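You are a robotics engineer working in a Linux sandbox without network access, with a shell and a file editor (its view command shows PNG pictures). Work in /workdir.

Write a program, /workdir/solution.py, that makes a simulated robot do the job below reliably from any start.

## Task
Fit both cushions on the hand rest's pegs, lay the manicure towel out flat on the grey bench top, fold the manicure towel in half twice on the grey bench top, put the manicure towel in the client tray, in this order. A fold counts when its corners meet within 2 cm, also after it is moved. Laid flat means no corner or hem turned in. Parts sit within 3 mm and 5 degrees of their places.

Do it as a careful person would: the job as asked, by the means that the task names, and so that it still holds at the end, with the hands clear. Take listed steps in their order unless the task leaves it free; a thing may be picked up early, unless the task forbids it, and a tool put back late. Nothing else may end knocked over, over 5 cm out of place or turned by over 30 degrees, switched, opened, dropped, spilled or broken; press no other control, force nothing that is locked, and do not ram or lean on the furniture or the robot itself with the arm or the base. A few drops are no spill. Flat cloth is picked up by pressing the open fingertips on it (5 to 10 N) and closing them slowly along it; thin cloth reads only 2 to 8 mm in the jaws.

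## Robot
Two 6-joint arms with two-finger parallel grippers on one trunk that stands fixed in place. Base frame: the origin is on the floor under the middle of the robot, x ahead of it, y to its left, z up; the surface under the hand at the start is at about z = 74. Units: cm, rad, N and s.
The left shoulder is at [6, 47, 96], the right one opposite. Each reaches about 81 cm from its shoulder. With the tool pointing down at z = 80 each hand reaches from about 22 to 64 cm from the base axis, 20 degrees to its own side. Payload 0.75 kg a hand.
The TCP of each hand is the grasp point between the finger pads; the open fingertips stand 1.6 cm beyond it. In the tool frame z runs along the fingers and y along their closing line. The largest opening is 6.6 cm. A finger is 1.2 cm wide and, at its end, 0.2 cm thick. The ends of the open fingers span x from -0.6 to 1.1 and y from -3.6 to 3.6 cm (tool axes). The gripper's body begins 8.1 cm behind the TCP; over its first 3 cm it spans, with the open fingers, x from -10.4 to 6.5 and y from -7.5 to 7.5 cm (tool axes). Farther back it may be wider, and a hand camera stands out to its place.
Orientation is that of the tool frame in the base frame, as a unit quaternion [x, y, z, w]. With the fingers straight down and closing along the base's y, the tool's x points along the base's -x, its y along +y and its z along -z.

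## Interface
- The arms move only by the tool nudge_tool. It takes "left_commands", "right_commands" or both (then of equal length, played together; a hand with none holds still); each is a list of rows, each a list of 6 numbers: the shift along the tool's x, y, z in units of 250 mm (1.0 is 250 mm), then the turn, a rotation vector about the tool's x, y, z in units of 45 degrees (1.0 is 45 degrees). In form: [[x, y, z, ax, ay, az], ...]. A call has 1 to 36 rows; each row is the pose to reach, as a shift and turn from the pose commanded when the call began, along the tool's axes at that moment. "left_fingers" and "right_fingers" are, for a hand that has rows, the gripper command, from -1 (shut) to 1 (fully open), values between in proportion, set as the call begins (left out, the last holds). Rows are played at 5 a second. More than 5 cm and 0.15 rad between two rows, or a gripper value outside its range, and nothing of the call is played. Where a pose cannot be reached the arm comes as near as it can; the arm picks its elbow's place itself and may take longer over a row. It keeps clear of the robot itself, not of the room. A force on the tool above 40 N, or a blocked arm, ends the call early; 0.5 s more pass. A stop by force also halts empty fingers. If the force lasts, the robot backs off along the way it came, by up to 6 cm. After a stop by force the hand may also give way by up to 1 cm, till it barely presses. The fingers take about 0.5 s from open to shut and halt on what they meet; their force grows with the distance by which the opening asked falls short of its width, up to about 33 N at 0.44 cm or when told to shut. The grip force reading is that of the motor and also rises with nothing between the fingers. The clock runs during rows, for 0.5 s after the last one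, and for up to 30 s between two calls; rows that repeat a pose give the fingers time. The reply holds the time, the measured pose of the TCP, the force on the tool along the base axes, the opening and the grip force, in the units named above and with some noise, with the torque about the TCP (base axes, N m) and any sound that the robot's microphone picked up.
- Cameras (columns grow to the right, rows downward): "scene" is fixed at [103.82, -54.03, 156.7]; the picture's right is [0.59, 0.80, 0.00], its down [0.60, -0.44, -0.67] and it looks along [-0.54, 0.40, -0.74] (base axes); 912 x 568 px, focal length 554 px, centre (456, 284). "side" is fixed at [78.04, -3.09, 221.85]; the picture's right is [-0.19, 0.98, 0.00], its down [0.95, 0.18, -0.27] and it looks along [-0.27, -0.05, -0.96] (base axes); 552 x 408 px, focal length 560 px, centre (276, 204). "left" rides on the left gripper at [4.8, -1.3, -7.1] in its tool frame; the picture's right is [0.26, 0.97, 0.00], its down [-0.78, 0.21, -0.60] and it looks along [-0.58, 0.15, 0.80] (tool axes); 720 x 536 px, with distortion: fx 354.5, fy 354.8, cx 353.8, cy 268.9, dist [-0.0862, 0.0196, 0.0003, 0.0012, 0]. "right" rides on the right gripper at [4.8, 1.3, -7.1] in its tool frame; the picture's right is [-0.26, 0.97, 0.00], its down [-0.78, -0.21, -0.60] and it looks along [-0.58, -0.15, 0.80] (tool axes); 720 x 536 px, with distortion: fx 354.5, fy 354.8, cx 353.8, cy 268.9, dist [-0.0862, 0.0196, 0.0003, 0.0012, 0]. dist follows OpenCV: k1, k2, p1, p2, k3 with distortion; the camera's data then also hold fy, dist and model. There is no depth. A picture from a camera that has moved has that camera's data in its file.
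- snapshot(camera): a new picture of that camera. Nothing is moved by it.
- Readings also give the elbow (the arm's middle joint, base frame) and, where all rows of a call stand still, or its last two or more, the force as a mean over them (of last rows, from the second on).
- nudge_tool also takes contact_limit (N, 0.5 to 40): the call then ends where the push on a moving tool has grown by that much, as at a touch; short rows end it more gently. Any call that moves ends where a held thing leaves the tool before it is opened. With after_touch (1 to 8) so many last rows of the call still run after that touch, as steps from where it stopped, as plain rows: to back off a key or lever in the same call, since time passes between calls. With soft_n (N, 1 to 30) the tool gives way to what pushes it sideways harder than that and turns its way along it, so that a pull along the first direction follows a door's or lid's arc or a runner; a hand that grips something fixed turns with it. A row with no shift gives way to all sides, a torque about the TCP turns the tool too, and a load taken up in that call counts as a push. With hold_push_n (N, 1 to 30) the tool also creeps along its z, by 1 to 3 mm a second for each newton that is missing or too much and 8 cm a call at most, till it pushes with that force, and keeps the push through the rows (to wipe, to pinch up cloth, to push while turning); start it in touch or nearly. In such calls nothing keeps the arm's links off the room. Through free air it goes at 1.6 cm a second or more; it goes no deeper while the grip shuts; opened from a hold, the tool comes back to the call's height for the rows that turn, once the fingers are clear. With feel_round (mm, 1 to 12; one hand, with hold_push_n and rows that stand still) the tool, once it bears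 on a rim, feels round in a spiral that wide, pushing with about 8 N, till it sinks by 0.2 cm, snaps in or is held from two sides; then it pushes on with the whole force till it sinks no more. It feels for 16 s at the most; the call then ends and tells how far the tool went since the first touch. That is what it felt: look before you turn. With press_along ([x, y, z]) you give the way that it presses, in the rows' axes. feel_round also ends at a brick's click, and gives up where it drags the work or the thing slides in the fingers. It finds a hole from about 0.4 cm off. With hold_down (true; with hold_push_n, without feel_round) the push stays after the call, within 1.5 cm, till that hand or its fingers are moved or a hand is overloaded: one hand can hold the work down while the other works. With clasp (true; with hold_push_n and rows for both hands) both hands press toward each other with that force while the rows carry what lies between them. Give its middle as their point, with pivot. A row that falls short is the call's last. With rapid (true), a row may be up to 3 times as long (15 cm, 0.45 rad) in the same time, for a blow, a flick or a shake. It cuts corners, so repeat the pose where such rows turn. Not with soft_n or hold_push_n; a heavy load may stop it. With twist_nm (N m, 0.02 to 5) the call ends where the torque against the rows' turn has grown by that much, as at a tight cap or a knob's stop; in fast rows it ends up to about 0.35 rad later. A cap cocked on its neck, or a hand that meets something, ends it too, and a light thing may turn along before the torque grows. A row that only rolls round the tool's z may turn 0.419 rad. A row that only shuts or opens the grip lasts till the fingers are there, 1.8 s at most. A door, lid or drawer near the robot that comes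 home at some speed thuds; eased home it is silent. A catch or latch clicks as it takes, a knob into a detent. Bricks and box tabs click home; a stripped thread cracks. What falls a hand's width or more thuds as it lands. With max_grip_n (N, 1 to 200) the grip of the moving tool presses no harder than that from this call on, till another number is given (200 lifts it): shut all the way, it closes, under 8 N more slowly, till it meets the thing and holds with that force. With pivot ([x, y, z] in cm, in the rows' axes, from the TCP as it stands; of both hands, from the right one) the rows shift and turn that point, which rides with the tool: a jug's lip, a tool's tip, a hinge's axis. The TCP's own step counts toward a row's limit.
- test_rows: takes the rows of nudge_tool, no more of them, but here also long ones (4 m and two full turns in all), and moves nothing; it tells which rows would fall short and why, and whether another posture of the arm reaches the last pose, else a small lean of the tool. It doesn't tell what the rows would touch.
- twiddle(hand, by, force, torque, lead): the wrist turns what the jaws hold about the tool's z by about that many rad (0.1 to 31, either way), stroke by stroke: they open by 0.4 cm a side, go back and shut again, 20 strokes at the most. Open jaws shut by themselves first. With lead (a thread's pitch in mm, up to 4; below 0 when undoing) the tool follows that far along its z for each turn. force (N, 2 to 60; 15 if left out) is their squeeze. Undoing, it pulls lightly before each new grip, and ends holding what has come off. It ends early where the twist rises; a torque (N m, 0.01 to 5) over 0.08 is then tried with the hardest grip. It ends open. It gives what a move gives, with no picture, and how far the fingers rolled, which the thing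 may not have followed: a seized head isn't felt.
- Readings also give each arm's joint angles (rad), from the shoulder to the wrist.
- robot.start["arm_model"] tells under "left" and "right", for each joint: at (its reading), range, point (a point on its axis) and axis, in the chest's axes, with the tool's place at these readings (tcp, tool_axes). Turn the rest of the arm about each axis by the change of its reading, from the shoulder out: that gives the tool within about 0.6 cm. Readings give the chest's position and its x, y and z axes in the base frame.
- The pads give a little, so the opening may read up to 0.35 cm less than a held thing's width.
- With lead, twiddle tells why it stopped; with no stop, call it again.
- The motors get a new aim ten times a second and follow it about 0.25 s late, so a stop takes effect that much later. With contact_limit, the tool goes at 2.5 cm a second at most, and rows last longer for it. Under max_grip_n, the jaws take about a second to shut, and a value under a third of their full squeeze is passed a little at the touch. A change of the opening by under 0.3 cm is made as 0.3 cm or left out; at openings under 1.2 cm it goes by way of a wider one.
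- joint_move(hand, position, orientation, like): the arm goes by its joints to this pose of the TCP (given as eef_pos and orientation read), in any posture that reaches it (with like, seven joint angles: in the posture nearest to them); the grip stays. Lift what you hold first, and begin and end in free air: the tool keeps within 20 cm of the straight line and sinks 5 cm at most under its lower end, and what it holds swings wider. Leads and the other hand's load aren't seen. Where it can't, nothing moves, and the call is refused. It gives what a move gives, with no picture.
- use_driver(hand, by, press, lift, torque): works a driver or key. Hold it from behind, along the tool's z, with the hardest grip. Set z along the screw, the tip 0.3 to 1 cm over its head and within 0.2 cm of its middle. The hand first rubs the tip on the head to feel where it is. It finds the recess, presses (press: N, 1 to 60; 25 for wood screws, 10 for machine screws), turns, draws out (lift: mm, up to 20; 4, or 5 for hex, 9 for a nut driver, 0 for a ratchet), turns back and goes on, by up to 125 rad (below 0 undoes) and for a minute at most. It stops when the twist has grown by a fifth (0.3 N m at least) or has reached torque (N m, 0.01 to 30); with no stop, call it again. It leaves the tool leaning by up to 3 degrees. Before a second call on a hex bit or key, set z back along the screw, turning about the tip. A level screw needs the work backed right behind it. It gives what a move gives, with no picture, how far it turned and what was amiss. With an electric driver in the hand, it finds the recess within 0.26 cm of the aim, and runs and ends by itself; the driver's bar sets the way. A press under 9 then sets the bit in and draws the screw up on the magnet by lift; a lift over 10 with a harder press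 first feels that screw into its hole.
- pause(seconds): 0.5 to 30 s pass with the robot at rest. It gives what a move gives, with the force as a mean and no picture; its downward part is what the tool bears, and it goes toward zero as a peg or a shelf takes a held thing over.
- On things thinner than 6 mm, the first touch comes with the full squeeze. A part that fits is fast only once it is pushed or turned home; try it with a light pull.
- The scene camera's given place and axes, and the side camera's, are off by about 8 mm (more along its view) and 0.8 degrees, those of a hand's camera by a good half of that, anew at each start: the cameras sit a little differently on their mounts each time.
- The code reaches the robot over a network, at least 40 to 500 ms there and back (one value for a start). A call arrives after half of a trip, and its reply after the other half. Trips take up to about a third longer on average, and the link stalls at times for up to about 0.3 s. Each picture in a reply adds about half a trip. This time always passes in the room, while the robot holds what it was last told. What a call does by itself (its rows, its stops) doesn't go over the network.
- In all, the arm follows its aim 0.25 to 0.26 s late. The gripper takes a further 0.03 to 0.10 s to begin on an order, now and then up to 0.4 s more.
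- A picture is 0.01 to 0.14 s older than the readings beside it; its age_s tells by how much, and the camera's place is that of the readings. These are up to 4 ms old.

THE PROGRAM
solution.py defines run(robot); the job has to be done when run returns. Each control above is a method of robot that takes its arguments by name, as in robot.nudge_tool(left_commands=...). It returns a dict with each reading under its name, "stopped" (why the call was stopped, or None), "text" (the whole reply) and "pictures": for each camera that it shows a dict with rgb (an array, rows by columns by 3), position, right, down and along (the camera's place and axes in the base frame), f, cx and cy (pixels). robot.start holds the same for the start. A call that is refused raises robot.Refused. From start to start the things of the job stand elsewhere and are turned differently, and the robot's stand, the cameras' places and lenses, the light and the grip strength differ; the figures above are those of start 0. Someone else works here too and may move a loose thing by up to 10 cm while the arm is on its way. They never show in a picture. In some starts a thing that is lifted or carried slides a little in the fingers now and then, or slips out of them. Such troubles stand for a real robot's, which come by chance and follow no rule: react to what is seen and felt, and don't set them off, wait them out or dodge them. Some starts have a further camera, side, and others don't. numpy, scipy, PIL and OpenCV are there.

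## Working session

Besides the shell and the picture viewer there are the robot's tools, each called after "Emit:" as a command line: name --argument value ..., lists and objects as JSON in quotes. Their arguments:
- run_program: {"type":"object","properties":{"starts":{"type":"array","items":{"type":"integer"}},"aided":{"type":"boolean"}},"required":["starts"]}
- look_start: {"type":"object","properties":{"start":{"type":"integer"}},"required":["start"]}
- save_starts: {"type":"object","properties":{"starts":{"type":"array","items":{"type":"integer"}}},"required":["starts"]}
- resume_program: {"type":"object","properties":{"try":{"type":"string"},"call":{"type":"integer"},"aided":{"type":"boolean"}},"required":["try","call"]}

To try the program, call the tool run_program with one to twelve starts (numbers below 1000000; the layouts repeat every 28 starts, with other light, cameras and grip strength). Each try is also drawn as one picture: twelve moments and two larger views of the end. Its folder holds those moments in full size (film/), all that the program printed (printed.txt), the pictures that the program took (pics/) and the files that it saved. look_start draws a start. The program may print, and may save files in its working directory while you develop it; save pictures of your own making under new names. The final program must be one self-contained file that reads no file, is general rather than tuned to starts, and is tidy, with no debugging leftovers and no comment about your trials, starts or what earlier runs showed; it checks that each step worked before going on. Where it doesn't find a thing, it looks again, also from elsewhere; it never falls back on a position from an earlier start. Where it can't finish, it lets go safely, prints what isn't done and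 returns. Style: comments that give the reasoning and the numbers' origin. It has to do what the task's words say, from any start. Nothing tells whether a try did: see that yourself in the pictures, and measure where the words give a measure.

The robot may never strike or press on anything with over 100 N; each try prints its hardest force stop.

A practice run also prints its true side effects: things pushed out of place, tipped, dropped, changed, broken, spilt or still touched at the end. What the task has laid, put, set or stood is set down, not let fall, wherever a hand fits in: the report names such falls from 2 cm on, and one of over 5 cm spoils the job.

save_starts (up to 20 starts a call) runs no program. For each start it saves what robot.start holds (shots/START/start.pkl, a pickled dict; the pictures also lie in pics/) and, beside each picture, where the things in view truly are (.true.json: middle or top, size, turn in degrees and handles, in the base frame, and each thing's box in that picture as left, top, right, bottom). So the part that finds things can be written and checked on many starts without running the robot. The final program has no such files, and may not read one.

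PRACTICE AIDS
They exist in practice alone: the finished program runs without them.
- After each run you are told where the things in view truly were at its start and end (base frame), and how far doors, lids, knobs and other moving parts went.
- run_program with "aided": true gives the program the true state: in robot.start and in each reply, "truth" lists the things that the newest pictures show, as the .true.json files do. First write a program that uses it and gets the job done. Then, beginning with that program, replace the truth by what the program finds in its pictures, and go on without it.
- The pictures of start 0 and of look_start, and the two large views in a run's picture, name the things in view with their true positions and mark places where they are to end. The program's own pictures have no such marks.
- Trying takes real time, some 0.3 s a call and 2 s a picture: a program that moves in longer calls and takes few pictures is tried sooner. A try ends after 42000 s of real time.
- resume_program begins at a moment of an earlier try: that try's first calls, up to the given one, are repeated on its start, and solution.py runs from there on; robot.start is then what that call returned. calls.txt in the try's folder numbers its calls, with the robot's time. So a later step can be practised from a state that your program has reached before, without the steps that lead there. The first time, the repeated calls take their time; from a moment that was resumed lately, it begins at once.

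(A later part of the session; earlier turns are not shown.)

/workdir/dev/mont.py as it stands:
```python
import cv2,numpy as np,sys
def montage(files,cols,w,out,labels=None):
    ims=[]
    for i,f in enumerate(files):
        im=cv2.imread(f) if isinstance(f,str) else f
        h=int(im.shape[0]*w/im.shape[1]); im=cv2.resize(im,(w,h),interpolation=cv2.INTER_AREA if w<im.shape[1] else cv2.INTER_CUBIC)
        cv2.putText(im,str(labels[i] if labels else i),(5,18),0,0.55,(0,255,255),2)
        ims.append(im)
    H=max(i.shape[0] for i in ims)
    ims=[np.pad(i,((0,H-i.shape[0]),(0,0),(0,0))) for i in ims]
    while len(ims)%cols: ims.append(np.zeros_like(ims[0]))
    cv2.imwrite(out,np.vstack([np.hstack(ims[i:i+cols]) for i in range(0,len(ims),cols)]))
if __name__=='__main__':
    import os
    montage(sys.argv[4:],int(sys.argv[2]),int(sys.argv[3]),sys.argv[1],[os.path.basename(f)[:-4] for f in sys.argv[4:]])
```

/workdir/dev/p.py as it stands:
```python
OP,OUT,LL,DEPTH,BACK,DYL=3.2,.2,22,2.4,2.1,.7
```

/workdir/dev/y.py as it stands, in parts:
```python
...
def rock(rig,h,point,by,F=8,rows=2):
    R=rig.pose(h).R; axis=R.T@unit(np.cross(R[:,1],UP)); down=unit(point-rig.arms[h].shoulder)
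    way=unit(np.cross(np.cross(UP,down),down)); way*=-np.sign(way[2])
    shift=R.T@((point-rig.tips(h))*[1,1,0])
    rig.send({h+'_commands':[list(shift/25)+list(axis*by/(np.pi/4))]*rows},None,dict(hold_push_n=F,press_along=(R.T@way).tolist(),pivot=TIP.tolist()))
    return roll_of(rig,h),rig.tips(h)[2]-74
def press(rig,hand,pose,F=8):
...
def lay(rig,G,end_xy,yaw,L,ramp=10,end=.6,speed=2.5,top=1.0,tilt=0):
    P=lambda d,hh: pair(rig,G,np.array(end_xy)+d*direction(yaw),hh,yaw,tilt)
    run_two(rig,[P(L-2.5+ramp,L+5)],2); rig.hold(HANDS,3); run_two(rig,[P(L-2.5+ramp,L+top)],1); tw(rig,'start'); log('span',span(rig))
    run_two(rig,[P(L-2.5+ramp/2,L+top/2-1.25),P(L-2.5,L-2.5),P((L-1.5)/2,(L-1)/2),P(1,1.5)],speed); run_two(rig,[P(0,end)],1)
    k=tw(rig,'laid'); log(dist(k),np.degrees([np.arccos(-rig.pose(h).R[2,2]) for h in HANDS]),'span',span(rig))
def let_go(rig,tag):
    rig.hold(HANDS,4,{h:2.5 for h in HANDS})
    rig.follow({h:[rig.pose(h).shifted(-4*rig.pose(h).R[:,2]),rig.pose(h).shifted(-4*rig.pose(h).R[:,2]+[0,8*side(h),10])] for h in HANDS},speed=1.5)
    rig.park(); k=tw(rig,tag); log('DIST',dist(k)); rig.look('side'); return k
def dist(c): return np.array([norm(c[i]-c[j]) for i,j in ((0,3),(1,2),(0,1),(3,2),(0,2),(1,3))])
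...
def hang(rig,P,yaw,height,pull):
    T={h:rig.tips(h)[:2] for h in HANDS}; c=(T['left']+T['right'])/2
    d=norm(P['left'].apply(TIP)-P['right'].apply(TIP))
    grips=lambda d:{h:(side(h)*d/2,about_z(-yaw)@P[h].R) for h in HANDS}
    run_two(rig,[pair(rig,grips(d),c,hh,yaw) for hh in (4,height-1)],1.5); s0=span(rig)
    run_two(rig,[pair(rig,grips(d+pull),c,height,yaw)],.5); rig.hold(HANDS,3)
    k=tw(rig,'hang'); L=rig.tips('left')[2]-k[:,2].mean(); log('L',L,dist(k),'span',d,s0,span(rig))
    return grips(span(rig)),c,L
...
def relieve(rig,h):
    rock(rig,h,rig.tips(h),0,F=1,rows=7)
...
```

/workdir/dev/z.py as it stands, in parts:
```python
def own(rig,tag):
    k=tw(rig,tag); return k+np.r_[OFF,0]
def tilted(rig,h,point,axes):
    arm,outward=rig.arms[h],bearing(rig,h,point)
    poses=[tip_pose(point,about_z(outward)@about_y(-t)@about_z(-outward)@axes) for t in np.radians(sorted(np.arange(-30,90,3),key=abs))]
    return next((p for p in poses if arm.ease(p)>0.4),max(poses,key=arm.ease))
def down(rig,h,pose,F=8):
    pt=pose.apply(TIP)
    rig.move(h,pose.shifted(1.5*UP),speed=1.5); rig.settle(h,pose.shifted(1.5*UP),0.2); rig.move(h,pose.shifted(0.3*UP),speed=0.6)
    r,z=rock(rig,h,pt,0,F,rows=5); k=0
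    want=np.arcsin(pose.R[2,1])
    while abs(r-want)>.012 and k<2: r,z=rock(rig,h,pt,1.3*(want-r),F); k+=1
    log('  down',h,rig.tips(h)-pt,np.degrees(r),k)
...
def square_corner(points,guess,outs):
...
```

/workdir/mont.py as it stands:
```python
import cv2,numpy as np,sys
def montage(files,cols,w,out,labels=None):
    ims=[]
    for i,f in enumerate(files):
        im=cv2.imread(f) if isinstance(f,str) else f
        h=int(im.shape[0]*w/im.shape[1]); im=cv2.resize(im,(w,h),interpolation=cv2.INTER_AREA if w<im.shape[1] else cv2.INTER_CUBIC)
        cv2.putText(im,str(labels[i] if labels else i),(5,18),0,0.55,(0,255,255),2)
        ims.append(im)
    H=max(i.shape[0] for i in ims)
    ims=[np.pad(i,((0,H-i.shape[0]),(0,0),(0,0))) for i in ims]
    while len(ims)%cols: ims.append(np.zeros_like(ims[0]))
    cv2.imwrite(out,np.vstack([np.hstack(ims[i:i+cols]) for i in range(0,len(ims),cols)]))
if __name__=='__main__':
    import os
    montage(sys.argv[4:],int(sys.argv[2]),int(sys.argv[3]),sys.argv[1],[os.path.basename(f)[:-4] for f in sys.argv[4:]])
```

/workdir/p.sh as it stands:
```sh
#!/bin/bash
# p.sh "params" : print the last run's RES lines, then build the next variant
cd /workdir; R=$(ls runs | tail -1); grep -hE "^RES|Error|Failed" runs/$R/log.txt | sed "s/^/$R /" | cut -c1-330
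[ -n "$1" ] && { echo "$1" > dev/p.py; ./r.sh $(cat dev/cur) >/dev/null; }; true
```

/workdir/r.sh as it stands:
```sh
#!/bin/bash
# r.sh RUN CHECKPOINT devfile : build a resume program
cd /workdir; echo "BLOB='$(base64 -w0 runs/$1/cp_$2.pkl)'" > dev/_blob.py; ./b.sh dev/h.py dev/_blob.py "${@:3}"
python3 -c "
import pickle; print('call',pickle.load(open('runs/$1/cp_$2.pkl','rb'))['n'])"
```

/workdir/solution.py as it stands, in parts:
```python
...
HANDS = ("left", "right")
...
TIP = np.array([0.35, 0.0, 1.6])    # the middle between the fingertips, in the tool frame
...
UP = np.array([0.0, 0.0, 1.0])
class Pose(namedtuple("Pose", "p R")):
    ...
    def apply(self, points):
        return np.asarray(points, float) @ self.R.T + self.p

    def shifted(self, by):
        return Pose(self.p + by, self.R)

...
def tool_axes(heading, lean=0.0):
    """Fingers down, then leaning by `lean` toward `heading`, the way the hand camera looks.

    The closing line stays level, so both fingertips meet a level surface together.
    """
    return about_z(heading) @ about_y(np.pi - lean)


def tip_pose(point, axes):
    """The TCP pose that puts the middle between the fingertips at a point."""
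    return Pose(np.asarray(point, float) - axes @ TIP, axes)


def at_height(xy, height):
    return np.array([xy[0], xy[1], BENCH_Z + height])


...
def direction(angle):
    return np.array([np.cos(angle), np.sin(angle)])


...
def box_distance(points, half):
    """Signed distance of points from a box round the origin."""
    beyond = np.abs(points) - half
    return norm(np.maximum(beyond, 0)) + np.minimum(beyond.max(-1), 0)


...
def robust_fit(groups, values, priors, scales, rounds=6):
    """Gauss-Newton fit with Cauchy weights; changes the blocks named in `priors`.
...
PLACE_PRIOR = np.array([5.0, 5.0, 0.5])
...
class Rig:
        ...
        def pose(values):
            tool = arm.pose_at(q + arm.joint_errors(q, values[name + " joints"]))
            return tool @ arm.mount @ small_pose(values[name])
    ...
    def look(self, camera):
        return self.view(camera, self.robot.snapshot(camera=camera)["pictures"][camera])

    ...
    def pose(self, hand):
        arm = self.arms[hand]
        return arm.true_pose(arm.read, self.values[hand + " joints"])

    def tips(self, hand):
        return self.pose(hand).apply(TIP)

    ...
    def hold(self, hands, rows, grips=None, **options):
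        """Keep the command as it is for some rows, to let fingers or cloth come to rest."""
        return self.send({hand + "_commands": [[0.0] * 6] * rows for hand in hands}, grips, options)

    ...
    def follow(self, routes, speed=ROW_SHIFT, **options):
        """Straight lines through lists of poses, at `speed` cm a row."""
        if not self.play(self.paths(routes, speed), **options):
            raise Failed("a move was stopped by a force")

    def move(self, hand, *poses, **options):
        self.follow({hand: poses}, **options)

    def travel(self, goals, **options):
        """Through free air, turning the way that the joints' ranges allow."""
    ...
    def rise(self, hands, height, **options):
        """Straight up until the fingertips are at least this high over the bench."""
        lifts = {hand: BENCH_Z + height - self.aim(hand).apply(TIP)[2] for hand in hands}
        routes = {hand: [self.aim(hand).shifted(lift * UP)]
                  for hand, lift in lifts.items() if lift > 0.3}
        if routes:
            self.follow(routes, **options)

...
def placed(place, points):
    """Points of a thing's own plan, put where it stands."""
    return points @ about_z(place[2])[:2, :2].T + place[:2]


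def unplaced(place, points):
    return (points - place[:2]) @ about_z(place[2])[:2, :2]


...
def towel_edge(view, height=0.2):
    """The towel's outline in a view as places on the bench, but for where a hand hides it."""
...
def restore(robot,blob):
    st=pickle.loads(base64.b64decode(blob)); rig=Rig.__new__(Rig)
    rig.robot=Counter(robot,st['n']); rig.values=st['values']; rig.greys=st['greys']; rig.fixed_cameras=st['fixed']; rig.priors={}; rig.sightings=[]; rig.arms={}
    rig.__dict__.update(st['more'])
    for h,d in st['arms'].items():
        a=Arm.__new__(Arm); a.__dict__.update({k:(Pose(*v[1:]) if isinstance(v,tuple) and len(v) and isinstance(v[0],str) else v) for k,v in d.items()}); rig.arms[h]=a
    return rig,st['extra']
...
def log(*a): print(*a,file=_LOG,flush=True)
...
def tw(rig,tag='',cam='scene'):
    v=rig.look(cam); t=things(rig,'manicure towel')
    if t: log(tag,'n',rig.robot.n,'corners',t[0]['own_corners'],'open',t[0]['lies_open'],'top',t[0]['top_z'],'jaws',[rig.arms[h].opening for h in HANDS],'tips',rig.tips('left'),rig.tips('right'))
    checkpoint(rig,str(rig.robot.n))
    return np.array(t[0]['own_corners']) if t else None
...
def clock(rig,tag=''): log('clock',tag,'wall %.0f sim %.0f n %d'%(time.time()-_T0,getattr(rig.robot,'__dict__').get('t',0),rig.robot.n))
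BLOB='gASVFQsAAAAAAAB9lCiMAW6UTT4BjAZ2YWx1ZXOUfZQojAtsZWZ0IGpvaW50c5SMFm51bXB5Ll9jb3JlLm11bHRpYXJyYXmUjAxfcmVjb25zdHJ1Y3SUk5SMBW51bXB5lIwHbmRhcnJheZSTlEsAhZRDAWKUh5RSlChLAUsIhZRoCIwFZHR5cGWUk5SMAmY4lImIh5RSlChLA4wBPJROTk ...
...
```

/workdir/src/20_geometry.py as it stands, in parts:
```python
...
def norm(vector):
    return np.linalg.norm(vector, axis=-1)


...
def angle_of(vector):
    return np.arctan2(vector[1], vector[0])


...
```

```bash
cd /workdir && R=$(ls runs | tail -1) && cut -c1-210 runs/$R/log.txt; ./crop.sh $R 6
```

```text
clock  wall 6 sim 0 n 318
fold 1 n 322 corners [[43.3, 32.3, 74.4], [44.5, -6.3, 74.1], [45.2, -6.5, 74.8], [43.7, 32.2, 74.6]] open 0.5 top 75.3 jaws [2.46, 2.53] tips [32.29 31.34 82.77] [32.09 -5.65 81.89]
corners {'right': array([45.22, -6.87]), 'left': array([31.98, -7.45])} [[45.2  -6.05 74.1 ]
 [45.9  -6.25 74.8 ]]
E [-0.68 -0.62  0.  ]
  down left [ 0.21 -0.16  1.81] 0.5431164846271933 0
  down right [0.11 0.11 0.24] 0.4160216193651388 0
squeezed n 344 corners [[43.3, 32.3, 74.4], [43.9, -5.2, 74.1], [44.8, -5.9, 76.5], [43.7, 32.2, 74.6]] open 0.48 top 77.0 jaws [3.19, 0.48] tips [33.9  -6.19 75.81] [43.66 -5.07 74.23]
pinched n 349 corners [[43.0, 32.1, 74.4], [43.9, -5.2, 74.1], [44.9, -5.9, 76.4], [43.4, 32.0, 74.6]] open 0.48 top 77.1 jaws [0.18, 0.44] tips [33.91 -6.18 75.81] [43.68 -5.05 74.23]
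clock  wall 288 sim 519 n 353
lifted n 355 corners [[43.9, 29.0, 74.4], [43.7, -7.3, 80.8], [44.6, -7.9, 83.2], [44.3, 28.8, 74.6]] open 0.46 top 83.5 jaws [0.18, 0.18] tips [34.12 -6.72 80.92] [43.43 -7.08 80.91]
[[ 0.28 -0.59 -0.11]
 [ 1.18 -1.19  2.29]]
high n 359 corners [[51.7, -6.2, 74.6], [44.1, -15.5, 105.5], [44.9, -16.1, 108.0], [52.1, -6.6, 74.9]] open 0.16 top 108.2 jaws [0.18, 0.18] tips [ 34.43 -14.86 105.56] [ 43.74 -15.26 105.62]
half n 362 corners [[51.7, -6.2, 74.5], [44.3, -23.9, 92.4], [45.1, -24.5, 94.9], [52.0, -6.7, 74.5]] open 0.28 top 95.1 jaws [0.18, 0.2] tips [ 34.5  -23.87  92.49] [ 43.73 -23.68  92.44]
goal 4.0 -8.916209252877266
near n 366 corners [[51.7, -6.2, 74.5], [48.1, -11.0, 79.0], [48.5, -10.3, 81.4], [52.0, -6.7, 74.5]] open 0.26 top 81.7 jaws [0.18, 0.18] tips [ 38.46 -12.91  79.22] [ 47.7  -12.01  79.11]
tilt [30.05  3.  ]
Traceback (most recent call last):
  File "solution.py", line 1345, in g
    try: f(robot)
         ~^^^^^^^
  File "solution.py", line 1518, in run
    run_two(rig,[B(dx,y-.5,2.5,20,90),G],1); k=own(rig,'over'); rig.look('right'); rig.look('left'); log(dist(k))
    ~~~~~~~^^^^^^^^^^^^^^^^^^^^^^^^^^^^^^^^
  File "solution.py", line 1390, in run_two
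    rig.follow({h:[g[h] for g in goals] for h in HANDS},speed=speed)
    ~~~~~~~~~~^^^^^^^^^^^^^^^^^^^^^^^^^^^^^^^^^^^^^^^^^^^^^^^^^^^^^^
  File "solution.py", line 610, in follow
    raise Failed("a move was stopped by a force")
<run_path>.Failed: a move was stopped by a force
```

View /workdir/v/a.png

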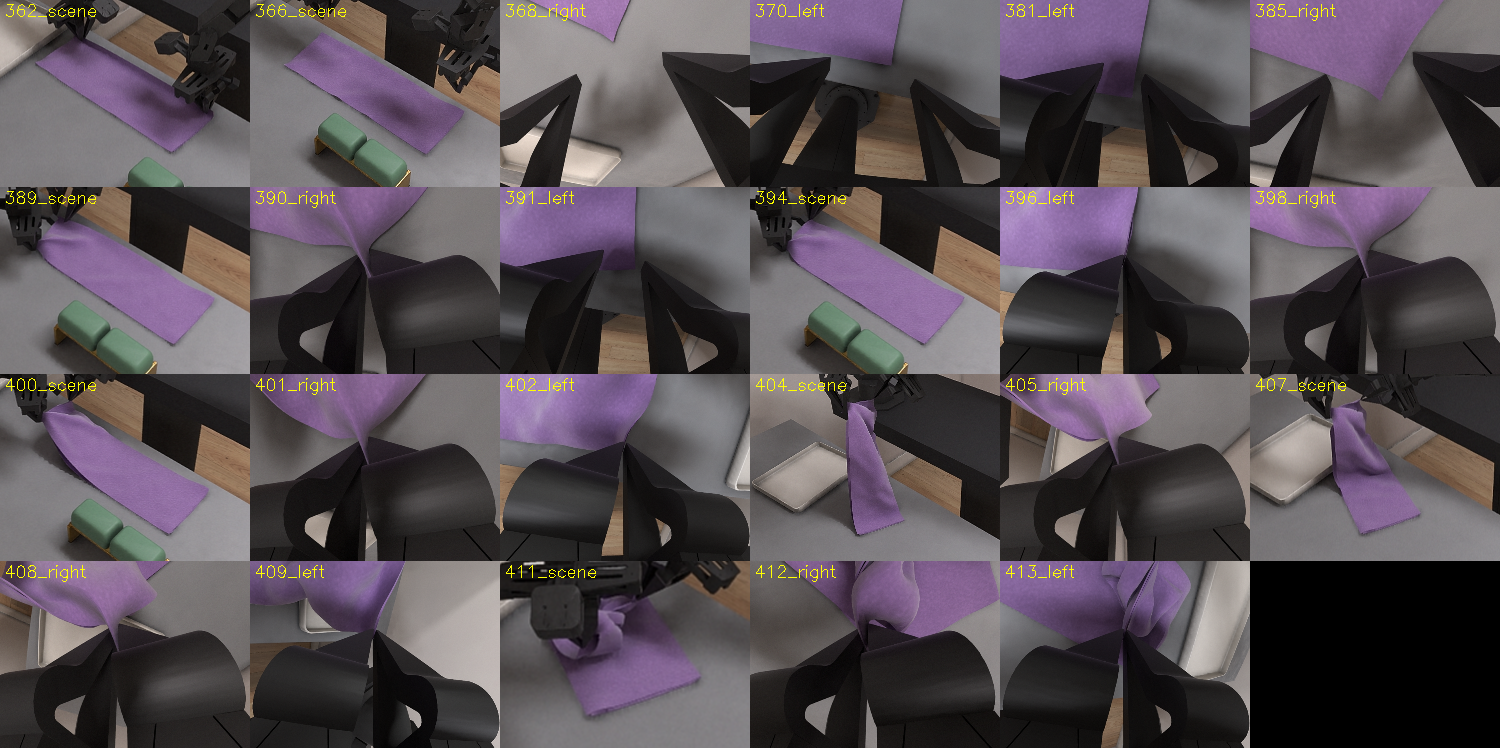

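```bash
cd /workdir && sed -n 95,150p src/20_geometry.py; cat dev/ld.py | head -60
```

```text
def box_distance(points, half):
    """Signed distance of points from a box round the origin."""
    beyond = np.abs(points) - half
    return norm(np.maximum(beyond, 0)) + np.minimum(beyond.max(-1), 0)


def hull_distance(corners, points):
    """Signed distance of 2-D points from the convex hull of some corners."""
    hull = corners[cv2.convexHull(corners.astype(np.float32), returnPoints=False)[:, 0]]
    edges = np.roll(hull, -1, 0) - hull
    normals = unit(np.c_[edges[:, 1], -edges[:, 0]])
    return (points @ normals.T - (hull * normals).sum(1)).max(1)


def robust_fit(groups, values, priors, scales, rounds=6):
    """Gauss-Newton fit with Cauchy weights; changes the blocks named in `priors`.

    groups: (names, function) pairs, the function giving residuals for `values`.
    priors: name -> (mean, spread).  scales: the residual sizes still trusted, coarse to fine.
    """
    span, size = {}, 0
    for name in priors:
        span[name] = slice(size, size + len(values[name]))
        size += len(values[name])
    mean = np.concatenate([np.broadcast_to(priors[n][0], len(values[n])) for n in priors])
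    spread = np.concatenate([np.broadcast_to(priors[n][1], len(values[n])) for n in priors])
    for scale in scales:
        for _ in range(rounds):
            now = np.concatenate([values[n] for n in priors])
            normal, slope = np.diag(spread ** -2.0), (now - mean) / spread ** 2
            for names, function in groups:
                misfit = function(values, scale)
                columns, jacobian = [], []
                for name in (n for n in names if n in span):
                    for k in range(len(values[name])):
                        nudged = values[name].copy()
                        nudged[k] += 1e-5
                        change = (function({**values, name: nudged}, scale) - misfit) / 1e-5
                        jacobian.append(np.where(np.abs(change) < 1e4, change, 0))
                        columns.append(span[name].start + k)
                if not columns or not len(misfit):
                    continue
                # Points of one outline share their errors: it counts as 20 points at most.
                weight = min(1, 20 / len(misfit)) / (scale ** 2 + misfit ** 2)
                jacobian = np.array(jacobian)
                normal[np.ix_(columns, columns)] += (jacobian * weight) @ jacobian.T
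                slope[columns] += (jacobian * weight) @ misfit
            step = -np.linalg.solve(normal, slope)
            for name in priors:
                values[name] = values[name] + step[span[name]]
            if step @ normal @ step < 0.01:
                break


import sys,pickle,glob,json,os,time
for _f in sorted(glob.glob('/workdir/src/[1-9]*.py')): exec(compile(open(_f).read(),_f,'exec'))
np.set_printoptions(precision=2,suppress=True,linewidth=200)
from mont import montage
def load(f):
    p=json.load(open(f[:-4]+'.json')); p['rgb']=cv2.imread(f)[...,::-1].copy(); return p
def start(s): return pickle.load(open(f'/workdir/shots/{s}/start.pkl','rb'))
def truth(s):
    T=[]
    for f in glob.glob(f'/workdir/shots/{s}/pics/*.true.json'):
        for t in json.load(open(f))['things']:
            t.pop('box',None)
            if t not in T: T.append(t)
    return T
def bgr(v,g=1): return np.clip(v.rgb*g,0,255).astype(np.uint8)[...,::-1].copy()
def dots(im,u,c,r=1):
    for x in np.atleast_2d(u): 
        if np.all(abs(x)<1e4): cv2.circle(im,tuple(np.round(x).astype(int)),r,c,-1)

def load_run(run,cp='cal'):
    st=pickle.load(open(f'{run}/cp_{cp}.pkl','rb')); rig=Rig.__new__(Rig)
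    rig.values=st['values']; rig.greys=st['greys']; rig.fixed_cameras=st['fixed']; rig.priors={}; rig.sightings=[]; rig.arms={}
    rig.__dict__.update(st['more'])
    for h,d in st['arms'].items():
        a=Arm.__new__(Arm); a.__dict__.update({k:(Pose(*v[1:]) if isinstance(v,tuple) and len(v) and isinstance(v[0],str) else v) for k,v in d.items()}); rig.arms[h]=a
    L=pickle.load(open(f'{run}/looks.pkl','rb'))
    fs=sorted((f for f in glob.glob(f'{run}/pics/*.png') if '/000_' not in f),key=lambda f:int(os.path.basename(f).split('_')[0]))
    for l,f in zip(L,fs[-len(L):]): l['file']=f
    return rig,L
def log(*a): pass
def draw(im,view,shape,pose,c):
    for part in shape:
        h=cv2.convexHull((lambda l:(l[:,:2]/np.maximum(l[:,2:],.5)))((view.pose.inverse()@pose).apply(part)).astype(np.float32))[:,0]
        h=np.concatenate([np.linspace(a,b,12) for a,b in zip(h,np.roll(h,-1,0))])
        u=view.distort(h)*view.focal+view.centre
        cv2.polylines(im,[np.round(u*8).astype(np.int32)],True,c,1,cv2.LINE_AA,3)

def vw(l):
    v=View(l['camera'],load(l['file']),l['grey']); v.pose=Pose(*l['pose'])
    if l['camera'] in HANDS: v.mark_fingers(Pose(*l['hands'][l['camera']]),l['opening'][l['camera']])
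    return v
def lift(p,h): return np.c_[p,np.full(len(p),74+h)]
def show(ims,cols,W=1500,f='/workdir/v/a.png'):
    w=W//cols; h=w*ims[0].shape[0]//ims[0].shape[1]; o=[cv2.resize(i,(w,h),interpolation=cv2.INTER_AREA) for i in ims]; o+=[o[0]*0]*(-len(o)%cols)
    cv2.imwrite(f,np.vstack([np.hstack(o[i:i+cols]) for i in range(0,len(o),cols)]))
```

```bash
cd /workdir && cat >> dev/z.py <<'E'
def close(rig,hands):
    rig.hold(hands,5,{h:0 for h in hands},max_grip_n=12); rig.hold(hands,1,{h:0 for h in hands},max_grip_n=33)
def fit_rect(points,place,half,scales=(2,.7,.25)):
    values={'p':np.array(place,float),'h':np.array(half,float)}
    f=lambda v,s: box_distance(unplaced(v['p'],points),v['h'])
    robust_fit([(['p','h'],f)],values,{'p':(values['p'].copy(),PLACE_PRIOR),'h':(values['h'].copy(),1.0)},scales)
    log('rect',values['p'][:2],np.degrees(values['p'][2]),2*values['h'],len(points),np.percentile(abs(f(values,1)),[50,90]))
    return values['p'],values['h']
def edge_at(points,place,sign,guess,wide=2):
    u=unplaced(place,points); on=(abs(u[:,1])<wide)&(abs(sign*u[:,0]-guess)<2)
    e=np.median(sign*u[on,0]) if on.sum()>4 else guess
    log('  edge',sign,e,guess,on.sum()); return e
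def transfer(rig,guess,tray):
    o=np.pi/4; A=tool_axes(o,0)
    rig.travel({'right':tip_pose(at_height(guess+[-1,-1],9),A)},grips={'right':6.6},max_grip_n=33)
    c=square_corner(towel_edge(rig.look('right'),.6),guess,[[0,-1],[-1,0]]); log('corner',c,guess); pr=c+2.8*direction(o)
    down(rig,'right',tip_pose(at_height(pr,0),A)); rig.look('right')
    close(rig,['right']); relieve(rig,'right'); rig.look('right'); k=own(rig,'apex')
    end=placed(tray,np.array([-10,7.])+2.8*np.array([.707,-.707])); a=tray[2]-np.radians(35); u=direction(a)
    def go_(pts,speed=2):
        rig.move('right',*[tilted(rig,'right',at_height(p,hh),tool_axes(b,0)) for p,hh,b in pts],speed=speed); k=own(rig,'carry'); log(dist(k)); rig.look('side'); return k
    go_([(pr,3,o),(pr+[2,3],12,o),(pr+[7,10],22,o),(pr+[8,12],27,o)])
    k=go_([(end+25*u,27,a)]); rig.hold(['right'],3); k=own(rig,'hang'); L=np.clip(rig.tips('right')[2]-k[:,2].mean(),20,24); log('L',L)
    go_([(end+25*u,L+1.4,a),(end+(L-2.5)*u,L-2,a),(end+L/2*u,L/2+.5,a),(end+u,2.5,a),(end,1.6,a)])
    rig.hold(['right'],3,{'right':2.2}); rig.move('right',rig.pose('right').shifted(3*UP),rig.pose('right').shifted(20*UP),speed=2)
    k=own(rig,'tray'); log('RES',dist(k)); rig.look('right'); rig.look('side'); clock(rig)
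E
cat > dev/t20.py <<'E'
@guarded
def run(robot):
    rig,_=restore(robot,BLOB); clock(rig)
    mid=(rig.tips('left')+rig.tips('right'))[:2]/2
    rig.hold(HANDS,2,{h:2.5 for h in HANDS}); rig.rise(HANDS,4); rig.follow({h:[rig.pose(h).shifted([5,0,9])] for h in HANDS},grips={h:6.6 for h in HANDS}); k=own(rig,'fold 1')
    pl,half=fit_rect(np.concatenate([towel_edge(rig.look(h),.3) for h in HANDS]),np.r_[mid+[6,0],0],[6.8,19.6]); yaw=pl[2]
    R={'left':tool_axes(yaw+np.pi,-np.radians(10)),'right':tool_axes(yaw,0)}
    P=lambda h,x,hh=0: tip_pose(at_height(placed(pl,np.array([x,0.])),hh),R[h])
    rig.travel({'right':P('right',half[0],4),'left':P('left',-half[0],9).shifted([0,16,0])},grips={h:OP for h in HANDS},max_grip_n=33)
    e=edge_at(towel_edge(rig.look('right'),.4),pl,1,half[0])
    rig.move('right',P('right',e-1.1,1.5),P('right',e-1.1,.4),speed=.8); rock(rig,'right',P('right',e-1.1).apply(TIP),0,6,rows=5)
    rock(rig,'right',P('right',e-1.1-PUSH/2).apply(TIP),0,6,rows=3); rock(rig,'right',P('right',e-1.1-PUSH).apply(TIP),0,6,rows=3); log('pushed',rig.tips('right')-P('right',e-1.1).apply(TIP)); rig.look('right')
    rig.move('right',rig.pose('right').shifted(2*UP),P('right',e,3.5),speed=1.2); own(rig,'pushed')
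    e=edge_at(towel_edge(rig.look('right'),.15),pl,1,e-.3,1.5)
    G={'right':P('right',e-.75)}; press(rig,'right',G['right']); rig.look('right')
    rig.move('left',P('left',-half[0]-.5,4)); f=edge_at(towel_edge(rig.look('left'),.4),pl,-1,half[0])
    G['left']=P('left',-f+1.4); press(rig,'left',G['left']); rig.look('left'); tw(rig,'pressed')
    close(rig,HANDS); tw(rig,'pinched'); rig.look('right'); rig.look('left')
    G,c,L=hang(rig,G,yaw+np.pi/2,24,.5); rig.look('side')
    lay(rig,G,(c[0],-14),np.pi/2,20.2-OP/2,end=.8,tilt=25); k=let_go(rig,'fold 2'); log('RES',dist(k)); clock(rig)
    if dist(k).max()<4.5: transfer(rig,np.array([c[0]-6.7,-15.5]),np.array([45.9,-38.25,np.radians(6)]))
E
echo "042_start5 318 dev/y.py dev/z.py dev/p.py dev/t20.py" > dev/cur; ./p.sh "OP,PUSH=3.6,2.6"; sed -i 's/if dist(k).max()<4.5/if dist(k).max()<450/' solution.py; python3 dev/mock.py 061_start5 3500 | cut -c1-150;  ./p.sh "OP,PUSH=3.6,2.6"; grep -n "max()<4" solution.py
```

```text
063_start5     raise Failed("a move was stopped by a force")
063_start5 <run_path>.Failed: a move was stopped by a force
mock time 124
42.19] 770 [1.08 5.07]
  edge 1 8.729426324167546 8.729426324167546 0
pushed [-3.93 -1.21  0.36]
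pushed n 333 corners [[43.3, 32.3, 74.4], [44.5, -6.3, 74.1], [45.2, -6.5, 74.8], [43.7, 32.2, 74.6]] open 0.5 top 75.3 jaws [3.6, 3.6] tips [37.99 11
  edge 1 8.429426324167546 8.429426324167546 0
  press right [-3.61 -2.87 -0.97] [-3.49 -3.   -0.87] [-2.96 -2.24 -0.78] [-3.49 -3.36 -0.72] [-3.2  -2.52 -0.65] first -1.4 level 0.6 roll 0.6 1 [0 0
  edge -1 9.141120023249542 8.729426324167546 133
  press left [ 0.    0.42 -1.31] [ 0.01  0.01 -1.31] [ 0.02 -0.1  -1.3 ] [-0.04  0.15 -1.32] [ 0.02 -0.06 -1.31] first -0.8 level -0.4 roll -0.4 1 [0 
pressed n 361 corners [[43.3, 32.3, 74.4], [44.5, -6.3, 74.1], [45.2, -6.5, 74.8], [43.7, 32.2, 74.6]] open 0.5 top 75.3 jaws [3.6, 3.6] tips [39.5  -
pinched n 364 corners [[43.3, 32.3, 74.4], [44.5, -6.3, 74.1], [45.2, -6.5, 74.8], [43.7, 32.2, 74.6]] open 0.5 top 75.3 jaws [0.3, 0.3] tips [39.5  -
hang n 370 corners [[43.3, 32.3, 74.4], [44.5, -6.3, 74.1], [45.2, -6.5, 74.8], [43.7, 32.2, 74.6]] open 0.5 top 75.3 jaws [0.3, 0.3] tips [37.47 -5.9
L 21.55361656823949 [ 0.46  1.01 38.62 38.73 38.85 38.51] span 15.420546347417089 18.798016701451797 18.062131208093575
start n 375 corners [[43.3, 32.3, 74.4], [44.5, -6.3, 74.1], [45.2, -6.5, 74.8], [43.7, 32.2, 74.6]] open 0.5 top 75.3 jaws [0.3, 0.3] tips [36.34 11.
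span 16.79381339297924
laid n 378 corners [[43.3, 32.3, 74.4], [44.5, -6.3, 74.1], [45.2, -6.5, 74.8], [43.7, 32.2, 74.6]] open 0.5 top 75.3 jaws [0.3, 0.3] tips [ 36.58 -13
[ 0.46  1.01 38.62 38.73 38.85 38.51] [42.93 24.9 ] span 23.548895290844623
fold 2 n 382 corners [[43.3, 32.3, 74.4], [44.5, -6.3, 74.1], [45.2, -6.5, 74.8], [43.7, 32.2, 74.6]] open 0.5 top 75.3 jaws [6.6, 6.6] tips [30.08 35
DIST [ 0.46  1.01 38.62 38.73 38.85 38.51]
RES [ 0.46  1.01 38.62 38.73 38.85 38.51]
clock  wall 1 sim 91 n 383
no edge 0
no edge 1
corner [ 38.89 -15.5 ] [ 38.89 -15.5 ]
  down right [0.  0.  0.3] 0.1833389337708902 0
apex n 394 corners [[43.3, 32.3, 74.4], [44.5, -6.3, 74.1], [45.2, -6.5, 74.8], [43.7, 32.2, 74.6]] open 0.5 top 75.3 jaws [6.6, 0.3] tips [30.08 35.9
carry n 396 corners [[43.3, 32.3, 74.4], [44.5, -6.3, 74.1], [45.2, -6.5, 74.8], [43.7, 32.2, 74.6]] open 0.5 top 75.3 jaws [6.6, 0.3] tips [30.08 35.
[ 0.46  1.01 38.62 38.73 38.85 38.51]
carry n 399 corners [[43.3, 32.3, 74.4], [44.5, -6.3, 74.1], [45.2, -6.5, 74.8], [43.7, 32.2, 74.6]] open 0.5 top 75.3 jaws [6.6, 0.3] tips [30.08 35.
[ 0.46  1.01 38.62 38.73 38.85 38.51]
hang n 402 corners [[43.3, 32.3, 74.4], [44.5, -6.3, 74.1], [45.2, -6.5, 74.8], [43.7, 32.2, 74.6]] open 0.5 top 75.3 jaws [6.6, 0.3] tips [30.08 35.9
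L 24.0
carry n 404 corners [[43.3, 32.3, 74.4], [44.5, -6.3, 74.1], [45.2, -6.5, 74.8], [43.7, 32.2, 74.6]] open 0.5 top 75.3 jaws [6.6, 0.3] tips [30.08 35.
[ 0.46  1.01 38.62 38.73 38.85 38.51]
tray n 408 corners [[43.3, 32.3, 74.4], [44.5, -6.3, 74.1], [45.2, -6.5, 74.8], [43.7, 32.2, 74.6]] open 0.5 top 75.3 jaws [6.6, 2.2] tips [30.08 35.9
RES [ 0.46  1.01 38.62 38.73 38.85 38.51]
clock  wall 1 sim 124 n 410

063_start5     raise Failed("a move was stopped by a force")
063_start5 <run_path>.Failed: a move was stopped by a force
1524:    if dist(k).max()<4.5: transfer(rig,np.array([c[0]-6.7,-15.5]),np.array([45.9,-38.25,np.radians(6)]))
```

```bash
cd /workdir && python3 - <<'E'
s=open('dev/t20.py').read()
s=s.replace("; yaw=pl[2]\n","""
    ty=angle_of(k[[0,3]].mean(0)-k[[1,2]].mean(0))-np.pi/2; tp=np.r_[k[:,:2].mean(0)-[.4,.3]-6.6*direction(ty),ty]; log('truth',tp[:2],np.degrees(ty))
    if norm(tp[:2]-pl[:2])>1.3 or abs(ty-pl[2])>.035: pl,half=tp,np.array([6.8,19.6]); log('USING TRUTH')
    yaw=pl[2]
""")
open('dev/t20.py','w').write(s)
E
./p.sh "OP,PUSH=3.6,2.6" >/dev/null; python3 dev/mock.py 061_start5 9000 | cut -c1-150 | head -14
```

```text
EXC AssertionError(('row shift', 'right'))
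mock time 13
clock  wall 0 sim 0 n 318
fold 1 n 322 corners [[43.3, 32.3, 74.4], [44.5, -6.3, 74.1], [45.2, -6.5, 74.8], [43.7, 32.2, 74.6]] open 0.5 top 75.3 jaws [6.6, 6.6] tips [38.12 12
rect [47.21 -4.91] -3.031654755223747 [17.46 42.19] 770 [1.08 5.07]
truth [37.88 12.64] 2.0004623372594894
USING TRUTH
  edge 1 6.8 6.8 0
Traceback (most recent call last):
  File "solution.py", line 1345, in g
    try: f(robot)
         ~^^^^^^^
  File "solution.py", line 1517, in run
    rig.move('right',P('right',e-1.1,1.5),P('right',e-1.1,.4),speed=.8); rock(rig,'right',P('right',e-1.1).apply(TIP),0,6,rows=5)
```

Emit:
resume_program --try "042_start5" --call 318 --aided true

```text
start 5: the program ran to its end; ended at 556 s after 64 calls; force stops 0; side effects: none; picture: runs/064_start5/film.png
truly, at the start (base frame, cm): cushion middle [39.5, 39.2, 75.8], turned 127.0 degrees; cushion middle [43.4, 11.7, 75.8], turned -27.0 degrees; manicure towel middle [51.1, -9.8, 76.1], its own corners [[51.1, 1.2, 74.1], [40.4, -8.0, 74.5], [57.4, -20.4, 74.1], [57.5, -4.6, 75.6]], 27% lying open; grey bench top top [58.0, -10.0, 74.0], turned -90.0 degrees; tray top [44.2, -34.8, 74.4], turned -88.0 degrees; hand rest middle [54.0, 24.5, 77.1], turned -90.0 degrees; client tray middle [44.2, -34.8, 75.1], turned -88.0 degrees
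truly, at the end (base frame, cm): cushion middle [54.2, 28.9, 80.8], turned -90.0 degrees; cushion middle [54.2, 20.0, 80.8], turned -90.0 degrees; manicure towel middle [29.8, -3.7, 74.1], its own corners [[26.6, 6.7, 69.6], [27.0, -3.1, 73.5], [35.9, 6.3, 74.1], [31.4, 7.5, 74.1]], 24% lying open; grey bench top top [58.0, -10.0, 74.0], turned -90.0 degrees; tray top [45.2, -38.5, 74.4], turned -84.0 degrees; client tray middle [45.2, -38.5, 75.1], turned -84.0 degrees; hand rest middle [54.2, 24.5, 77.1], turned -90.0 degrees
```

```bash
cd /workdir && R=$(ls runs | tail -1) && cut -c1-210 runs/$R/log.txt; ./crop.sh $R 6
```

```text
clock  wall 2 sim 0 n 318
fold 1 n 322 corners [[44.4, 14.8, 74.4], [44.4, -23.9, 74.1], [45.2, -24.2, 74.8], [44.8, 14.7, 74.6]] open 0.51 top 75.6 jaws [6.6, 6.53] tips [37.22 13.73 86.53] [ 37.08 -23.63  86.45]
rect [38.3  -4.72] -0.4282925418497269 [13.93 39.9 ] 2020 [0.22 0.67]
truth [38.4  -4.73] 0.2953364539470458
  edge 1 6.812882170743944 6.966775651889705 111
pushed [-2.4  -0.12  0.5 ]
pushed n 333 corners [[43.1, 13.8, 74.5], [42.0, -23.9, 74.1], [42.7, -24.1, 74.8], [43.5, 13.6, 74.6]] open 0.5 top 75.6 jaws [3.61, 3.63] tips [31.55 11.2  83.32] [44.18 -4.79 76.61]
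  edge 1 6.512882170743945 6.512882170743945 0
  press right [0.15 0.27 1.46] [-0.26 -0.21  0.27] [-0.26 -0.2   0.28] [-0.18 -0.01  0.3 ] [-0.14  0.06  0.22] first 1.2 level 0.1 roll 0.1 2 [ 1.5  6.7 18.2]
  edge -1 6.966775651889705 6.966775651889705 0
  press left [0.04 0.   0.64] [ 0.07 -0.1   0.59] [ 0.06 -0.09  0.62] [-0.03  0.08  0.62] [ 0.01 -0.05  0.56] first 0.9 level 0.2 roll 0.3 2 [  7.  -14.7  12.6]
pressed n 360 corners [[43.1, 13.8, 74.5], [41.9, -24.0, 74.1], [42.6, -24.2, 74.8], [43.5, 13.6, 74.6]] open 0.5 top 75.6 jaws [3.56, 3.72] tips [32.75 -4.73 74.56] [44.05 -4.6  74.26]
pinched n 363 corners [[37.7, 14.9, 74.4], [40.4, -23.6, 74.1], [41.2, -23.0, 74.8], [38.1, 14.4, 74.4]] open 0.46 top 76.7 jaws [0.2, 0.0] tips [32.61 -4.68 74.59] [44.4  -4.85 74.25]
hang n 369 corners [[30.8, -1.5, 76.7], [28.2, -10.4, 74.7], [38.9, -2.5, 79.0], [34.8, -1.0, 78.6]] open 0.13 top 99.4 jaws [0.2, 0.0] tips [32.66 -4.77 98.31] [44.39 -4.77 98.18]
L 21.064825710441454 [ 4.46 13.98  9.49  4.38  8.48 12.13] span 11.329657822633651 11.259815947108368 11.731348834566834
start n 374 corners [[31.1, 15.6, 74.1], [27.2, 4.3, 74.3], [38.4, 13.3, 74.4], [36.4, 15.0, 74.4]] open 0.13 top 94.7 jaws [0.2, 0.0] tips [32.64 11.66 93.66] [44.58 11.96 93.38]
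span 11.941444107768222
laid n 377 corners [[26.7, 5.0, 71.1], [27.9, -4.9, 74.5], [37.7, 3.8, 74.1], [33.6, 5.1, 74.1]] open 0.25 top 77.2 jaws [0.22, 0.0] tips [ 32.67 -14.12  75.04] [ 44.36 -14.08  74.76]
[ 7.52 13.11 10.54  4.3  11.46 11.52] [31.99 24.15] span 11.685734372788717
fold 2 n 381 corners [[26.6, 6.7, 69.6], [27.0, -3.1, 73.5], [35.9, 6.3, 74.1], [31.4, 7.5, 74.1]] open 0.24 top 77.1 jaws [6.56, 6.6] tips [29.97 36.05 98.18] [ 29.88 -35.96  98.39]
DIST [ 6.63 12.96 10.56  4.66 10.34 11.49]
RES [ 6.63 12.96 10.56  4.66 10.34 11.49]
clock  wall 460 sim 556 n 382
```

View /workdir/v/a.png

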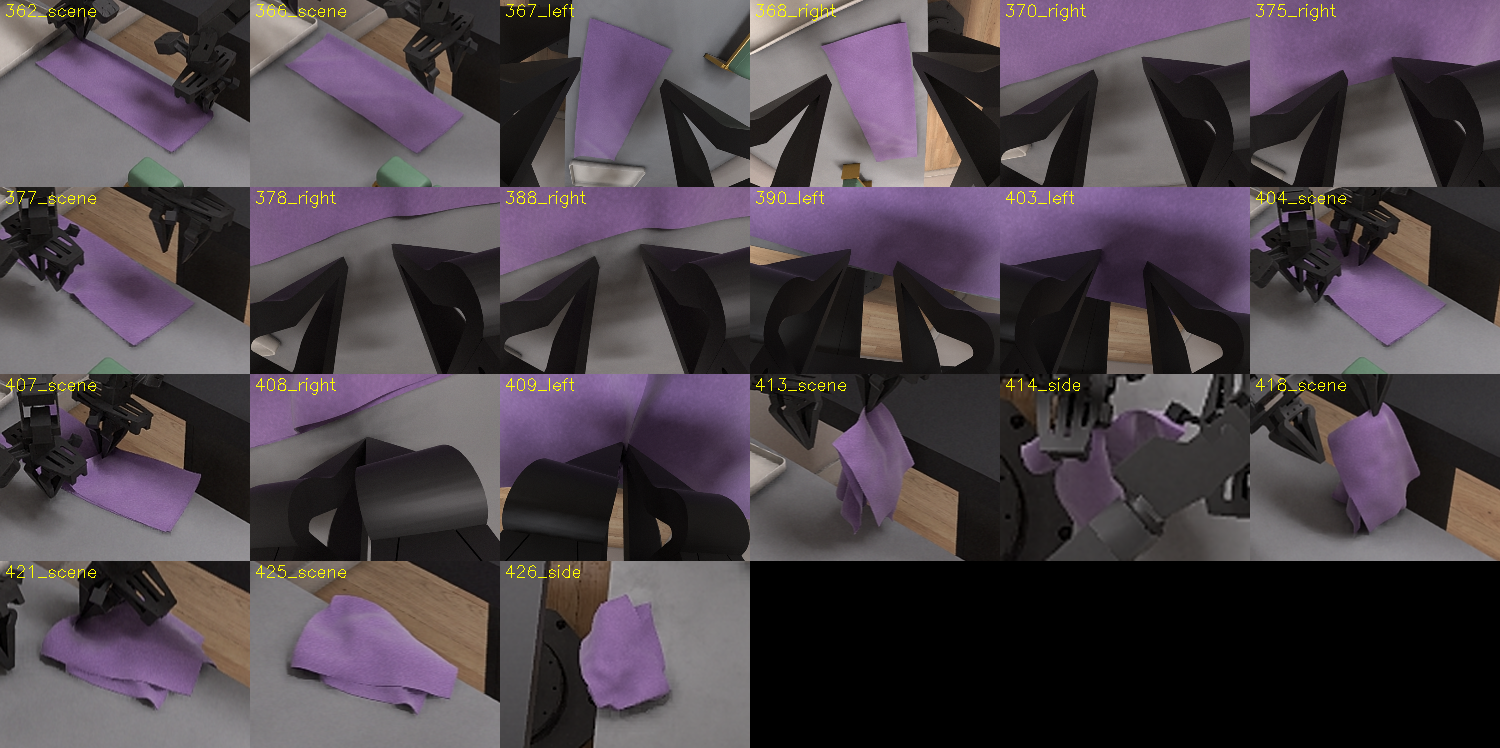

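```bash
cd /workdir && for r in runs/04[4-9]* runs/050*; do echo "== $r"; cut -c1-220 $r/log.txt | grep -vE "^  press|^clock" | head -n 14; done; ls dev
```

```text
== runs/044_start5
1.9360286462673724
4 4.0 [ 41.44 -22.36  74.49] [-2.  -1.4 14.2]
3 2.88 [ 41.46 -22.36  74.49] [-2.2 -2.  15.1]
2 2.02 [ 41.47 -22.37  74.5 ] [-2.7 -1.4 13.4]
1.3 1.34 [ 41.55 -22.38  74.47] [-2.1 -2.7 13.7]
  shut [0.95] [0.33] [-0.41]
[ 41.63 -22.38  74.51]
0.31
0.31
0.31
up n 354 corners [[44.6, 11.0, 74.5], [43.6, -19.6, 80.7], [42.3, -23.8, 85.0], [45.1, 10.9, 74.6]] open 0.42 top 85.5 jaws [6.6, 0.31] tips [29.77 36.09 98.26] [ 41.64 -22.26  84.12]
== runs/045_start5
0.24688456829771346
pressed n 335 corners [[44.4, 14.7, 74.4], [44.5, -23.9, 74.1], [45.3, -24.1, 74.8], [44.9, 14.6, 74.6]] open 0.51 top 75.5 jaws [6.6, 5.96] tips [29.83 36.07 98.19] [43.91 -4.68 74.51]
4 3.96 [44.05 -4.72 74.49] [-1.4 -1.1 14.3]
3 3.01 [44.07 -4.71 74.48] [-2.8 -1.7 13.4]
2.2 2.11 [44.1  -4.72 74.5 ] [-0.2 -1.7  3.8]
1.5 1.43 [44.12 -4.71 74.53] [2.  1.7 1.8]
  shut [1.32] [1.1] [-0.4]
[44.16 -4.69 74.58]
1.08
1.08
up n 352 corners [[46.0, 12.5, 74.5], [46.0, -21.8, 74.1], [47.4, -21.4, 74.8], [48.0, 9.7, 74.1]] open 0.46 top 80.7 jaws [6.6, 1.08] tips [29.8  36.13 98.23] [43.88 -4.89 79.4 ]
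== runs/046_start5
-4.7 3.7 x 43.5 (array([ 0.03, -0.11,  0.51]), np.float64(-0.27556745951008726)) 3.74 jaws 0.4 0.4 0.37
-12.1 3.7 x 44.0 (array([0.22, 0.2 , 0.5 ]), np.float64(-0.6786287486693972)) 3.67 jaws 1.78 0.99 0.26
-18.4 3.7 x 45.3 (array([0.13, 0.15, 0.46]), np.float64(-0.5762979336522199)) 3.67 jaws 2.2 0.44 0.29
Traceback (most recent call last):
  File "solution.py", line 1323, in g
    try: f(robot)
         ~^^^^^^^
  File "solution.py", line 1422, in run
    q=quick(rig,h,pose); o=rig.arms[h].opening
  File "solution.py", line 1411, in quick
    rig.settle(h,pose.shifted(1.6*UP),0.12); rig.move(h,pose.shifted(0.4*UP),speed=0.4)
    ~~~~~~~~~~^^^^^^^^^^^^^^^^^^^^^^^^^^^^^
  File "solution.py", line 624, in settle
    self.move(hand, pose, speed=1.5)
== runs/047_start5
left 4.5 4.0 x 43.8 [ 0.06  0.    0.45 -0.07]
right -13.5 4.0 x 43.8 [ 0.05 -0.02  0.48 -0.64]
  jaws ([1.21, 3.04], [0.35, 0.31])
  up [0.37, 0.33]
undone n 355 corners [[44.5, 12.3, 74.5], [44.3, -27.1, 74.1], [46.7, -24.4, 74.9], [44.6, 12.0, 74.6]] open 0.5 top 75.7 jaws [4.99, 5.04] tips [43.68  4.94 77.05] [ 44.14 -15.49  77.35]
smoothed n 374 corners [[44.3, 12.7, 74.5], [44.0, -26.9, 74.1], [46.1, -25.4, 74.7], [44.3, 13.3, 74.7]] open 0.51 top 75.8 jaws [6.6, 6.6] tips [40.07 11.29 78.65] [ 40.3  -24.31  78.71]
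[ 0.63  2.65 39.6  38.74 38.14 40.21]
left 4.95 4.0 x 43.5 [ 0.09 -0.01  0.44  0.15]
right -13.05 4.0 x 43.5 [ 0.18  0.07  0.47 -0.66]
  jaws ([2.42, 2.51], [0.29, 0.29])
  up [0.24, 0.31]
undone n 397 corners [[44.3, 10.8, 74.7], [44.0, -27.5, 74.1], [46.9, -25.0, 74.9], [45.1, 7.4, 74.3]] open 0.5 top 77.0 jaws [4.97, 4.97] tips [43.26  5.35 77.2 ] [ 43.84 -14.69  77.16]
smoothed n 412 corners [[43.8, 11.7, 74.7], [44.0, -27.5, 74.1], [46.8, -26.1, 74.8], [44.8, 8.7, 74.4]] open 0.51 top 76.7 jaws [6.58, 6.58] tips [40.03  7.99 78.77] [ 40.77 -24.6   78.7 ]
[ 3.18  3.21 39.21 34.86 37.92 36.21]
== runs/048_start5
left [ 0.13 -0.03  0.45  0.4 ]
right [ 0.25  0.23  0.5  -0.32]
  jaws ([1.21, 1.32], [0.44, 0.26])
[array([42.86,  3.5 , 74.77]), array([ 42.98, -12.48,  74.78])]
left [ 0.01 -0.02  0.46  0.25]
right [ 0.29  0.09  0.46 -0.55]
  jaws ([2.27, 3.01], [1.01, 0.97])
  up [1.03, 0.26]
up n 367 corners [[44.7, 11.9, 74.6], [46.5, -20.7, 74.1], [47.7, -19.1, 74.4], [45.0, 9.6, 74.5]] open 0.44 top 78.3 jaws [1.03, 0.26] tips [42.58  4.22 76.9 ] [ 42.96 -13.09  77.11]
[ 2.32  2.02 32.65 28.83 31.15 30.34]
== runs/049_start5
[-0.01  0.06  0.53 -0.64]
0.0
[44.17 -4.92 74.5 ]
Traceback (most recent call last):
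  File "solution.py", line 1323, in g
    try: f(robot)
         ~^^^^^^^
  File "solution.py", line 1429, in run
    rig.move(h,P.shifted(2*UP),speed=.6); log(rig.tips(h)); rig.look(h)
    ~~~~~~~~^^^^^^^^^^^^^^^^^^^^^^^^^^^^
  File "solution.py", line 601, in move
    self.follow({hand: poses}, **options)
    ~~~~~~~~~~~^^^^^^^^^^^^^^^^^^^^^^^^^^
  File "solution.py", line 598, in follow
== runs/050_start5
[ 0.03 -0.03  0.52 -0.51]
([0.26], [0.24])
[44.37 -4.47 74.54]
[44.34 -4.38 75.66]
[41.67 -4.52 74.48]
exposed n 344 corners [[45.8, 12.9, 74.6], [45.6, -21.6, 74.1], [46.5, -21.5, 74.8], [46.9, 10.1, 74.2]] open 0.48 top 76.8 jaws [6.6, 3.04] tips [29.77 36.09 98.25] [44.57 -4.11 79.45]
[ 3.03  1.14 34.5  31.61 34.41 31.73]
_blob.py
a1.py
a2.py
a3.py
a4.py
a5.py
a6.py
a7.py
a8.py
b1.py
b2.py
b3.py
c1.py
c2.py
col.py
cur
e1.py
e2.py
e3.py
e4.py
err1.pkl
err1.py
err2.py
fing.py
fing2.py
fitrest0.py
h.py
kin.py
ld.py
lib0.py
mock.py
mont.py
ov.py
p.py
sq.py
t1.py
t10.py
t11.py
t12.py
t13.py
t14.py
t15.py
t16.py
t17.py
t18.py
t19.py
t2.py
t20.py
t3.py
t4.py
t5.py
t6.py
t7.py
t7a.py
t8.py
t9.py
t_spot.py
vis0.py
vis1.py
x.py
y.py
z.py
```

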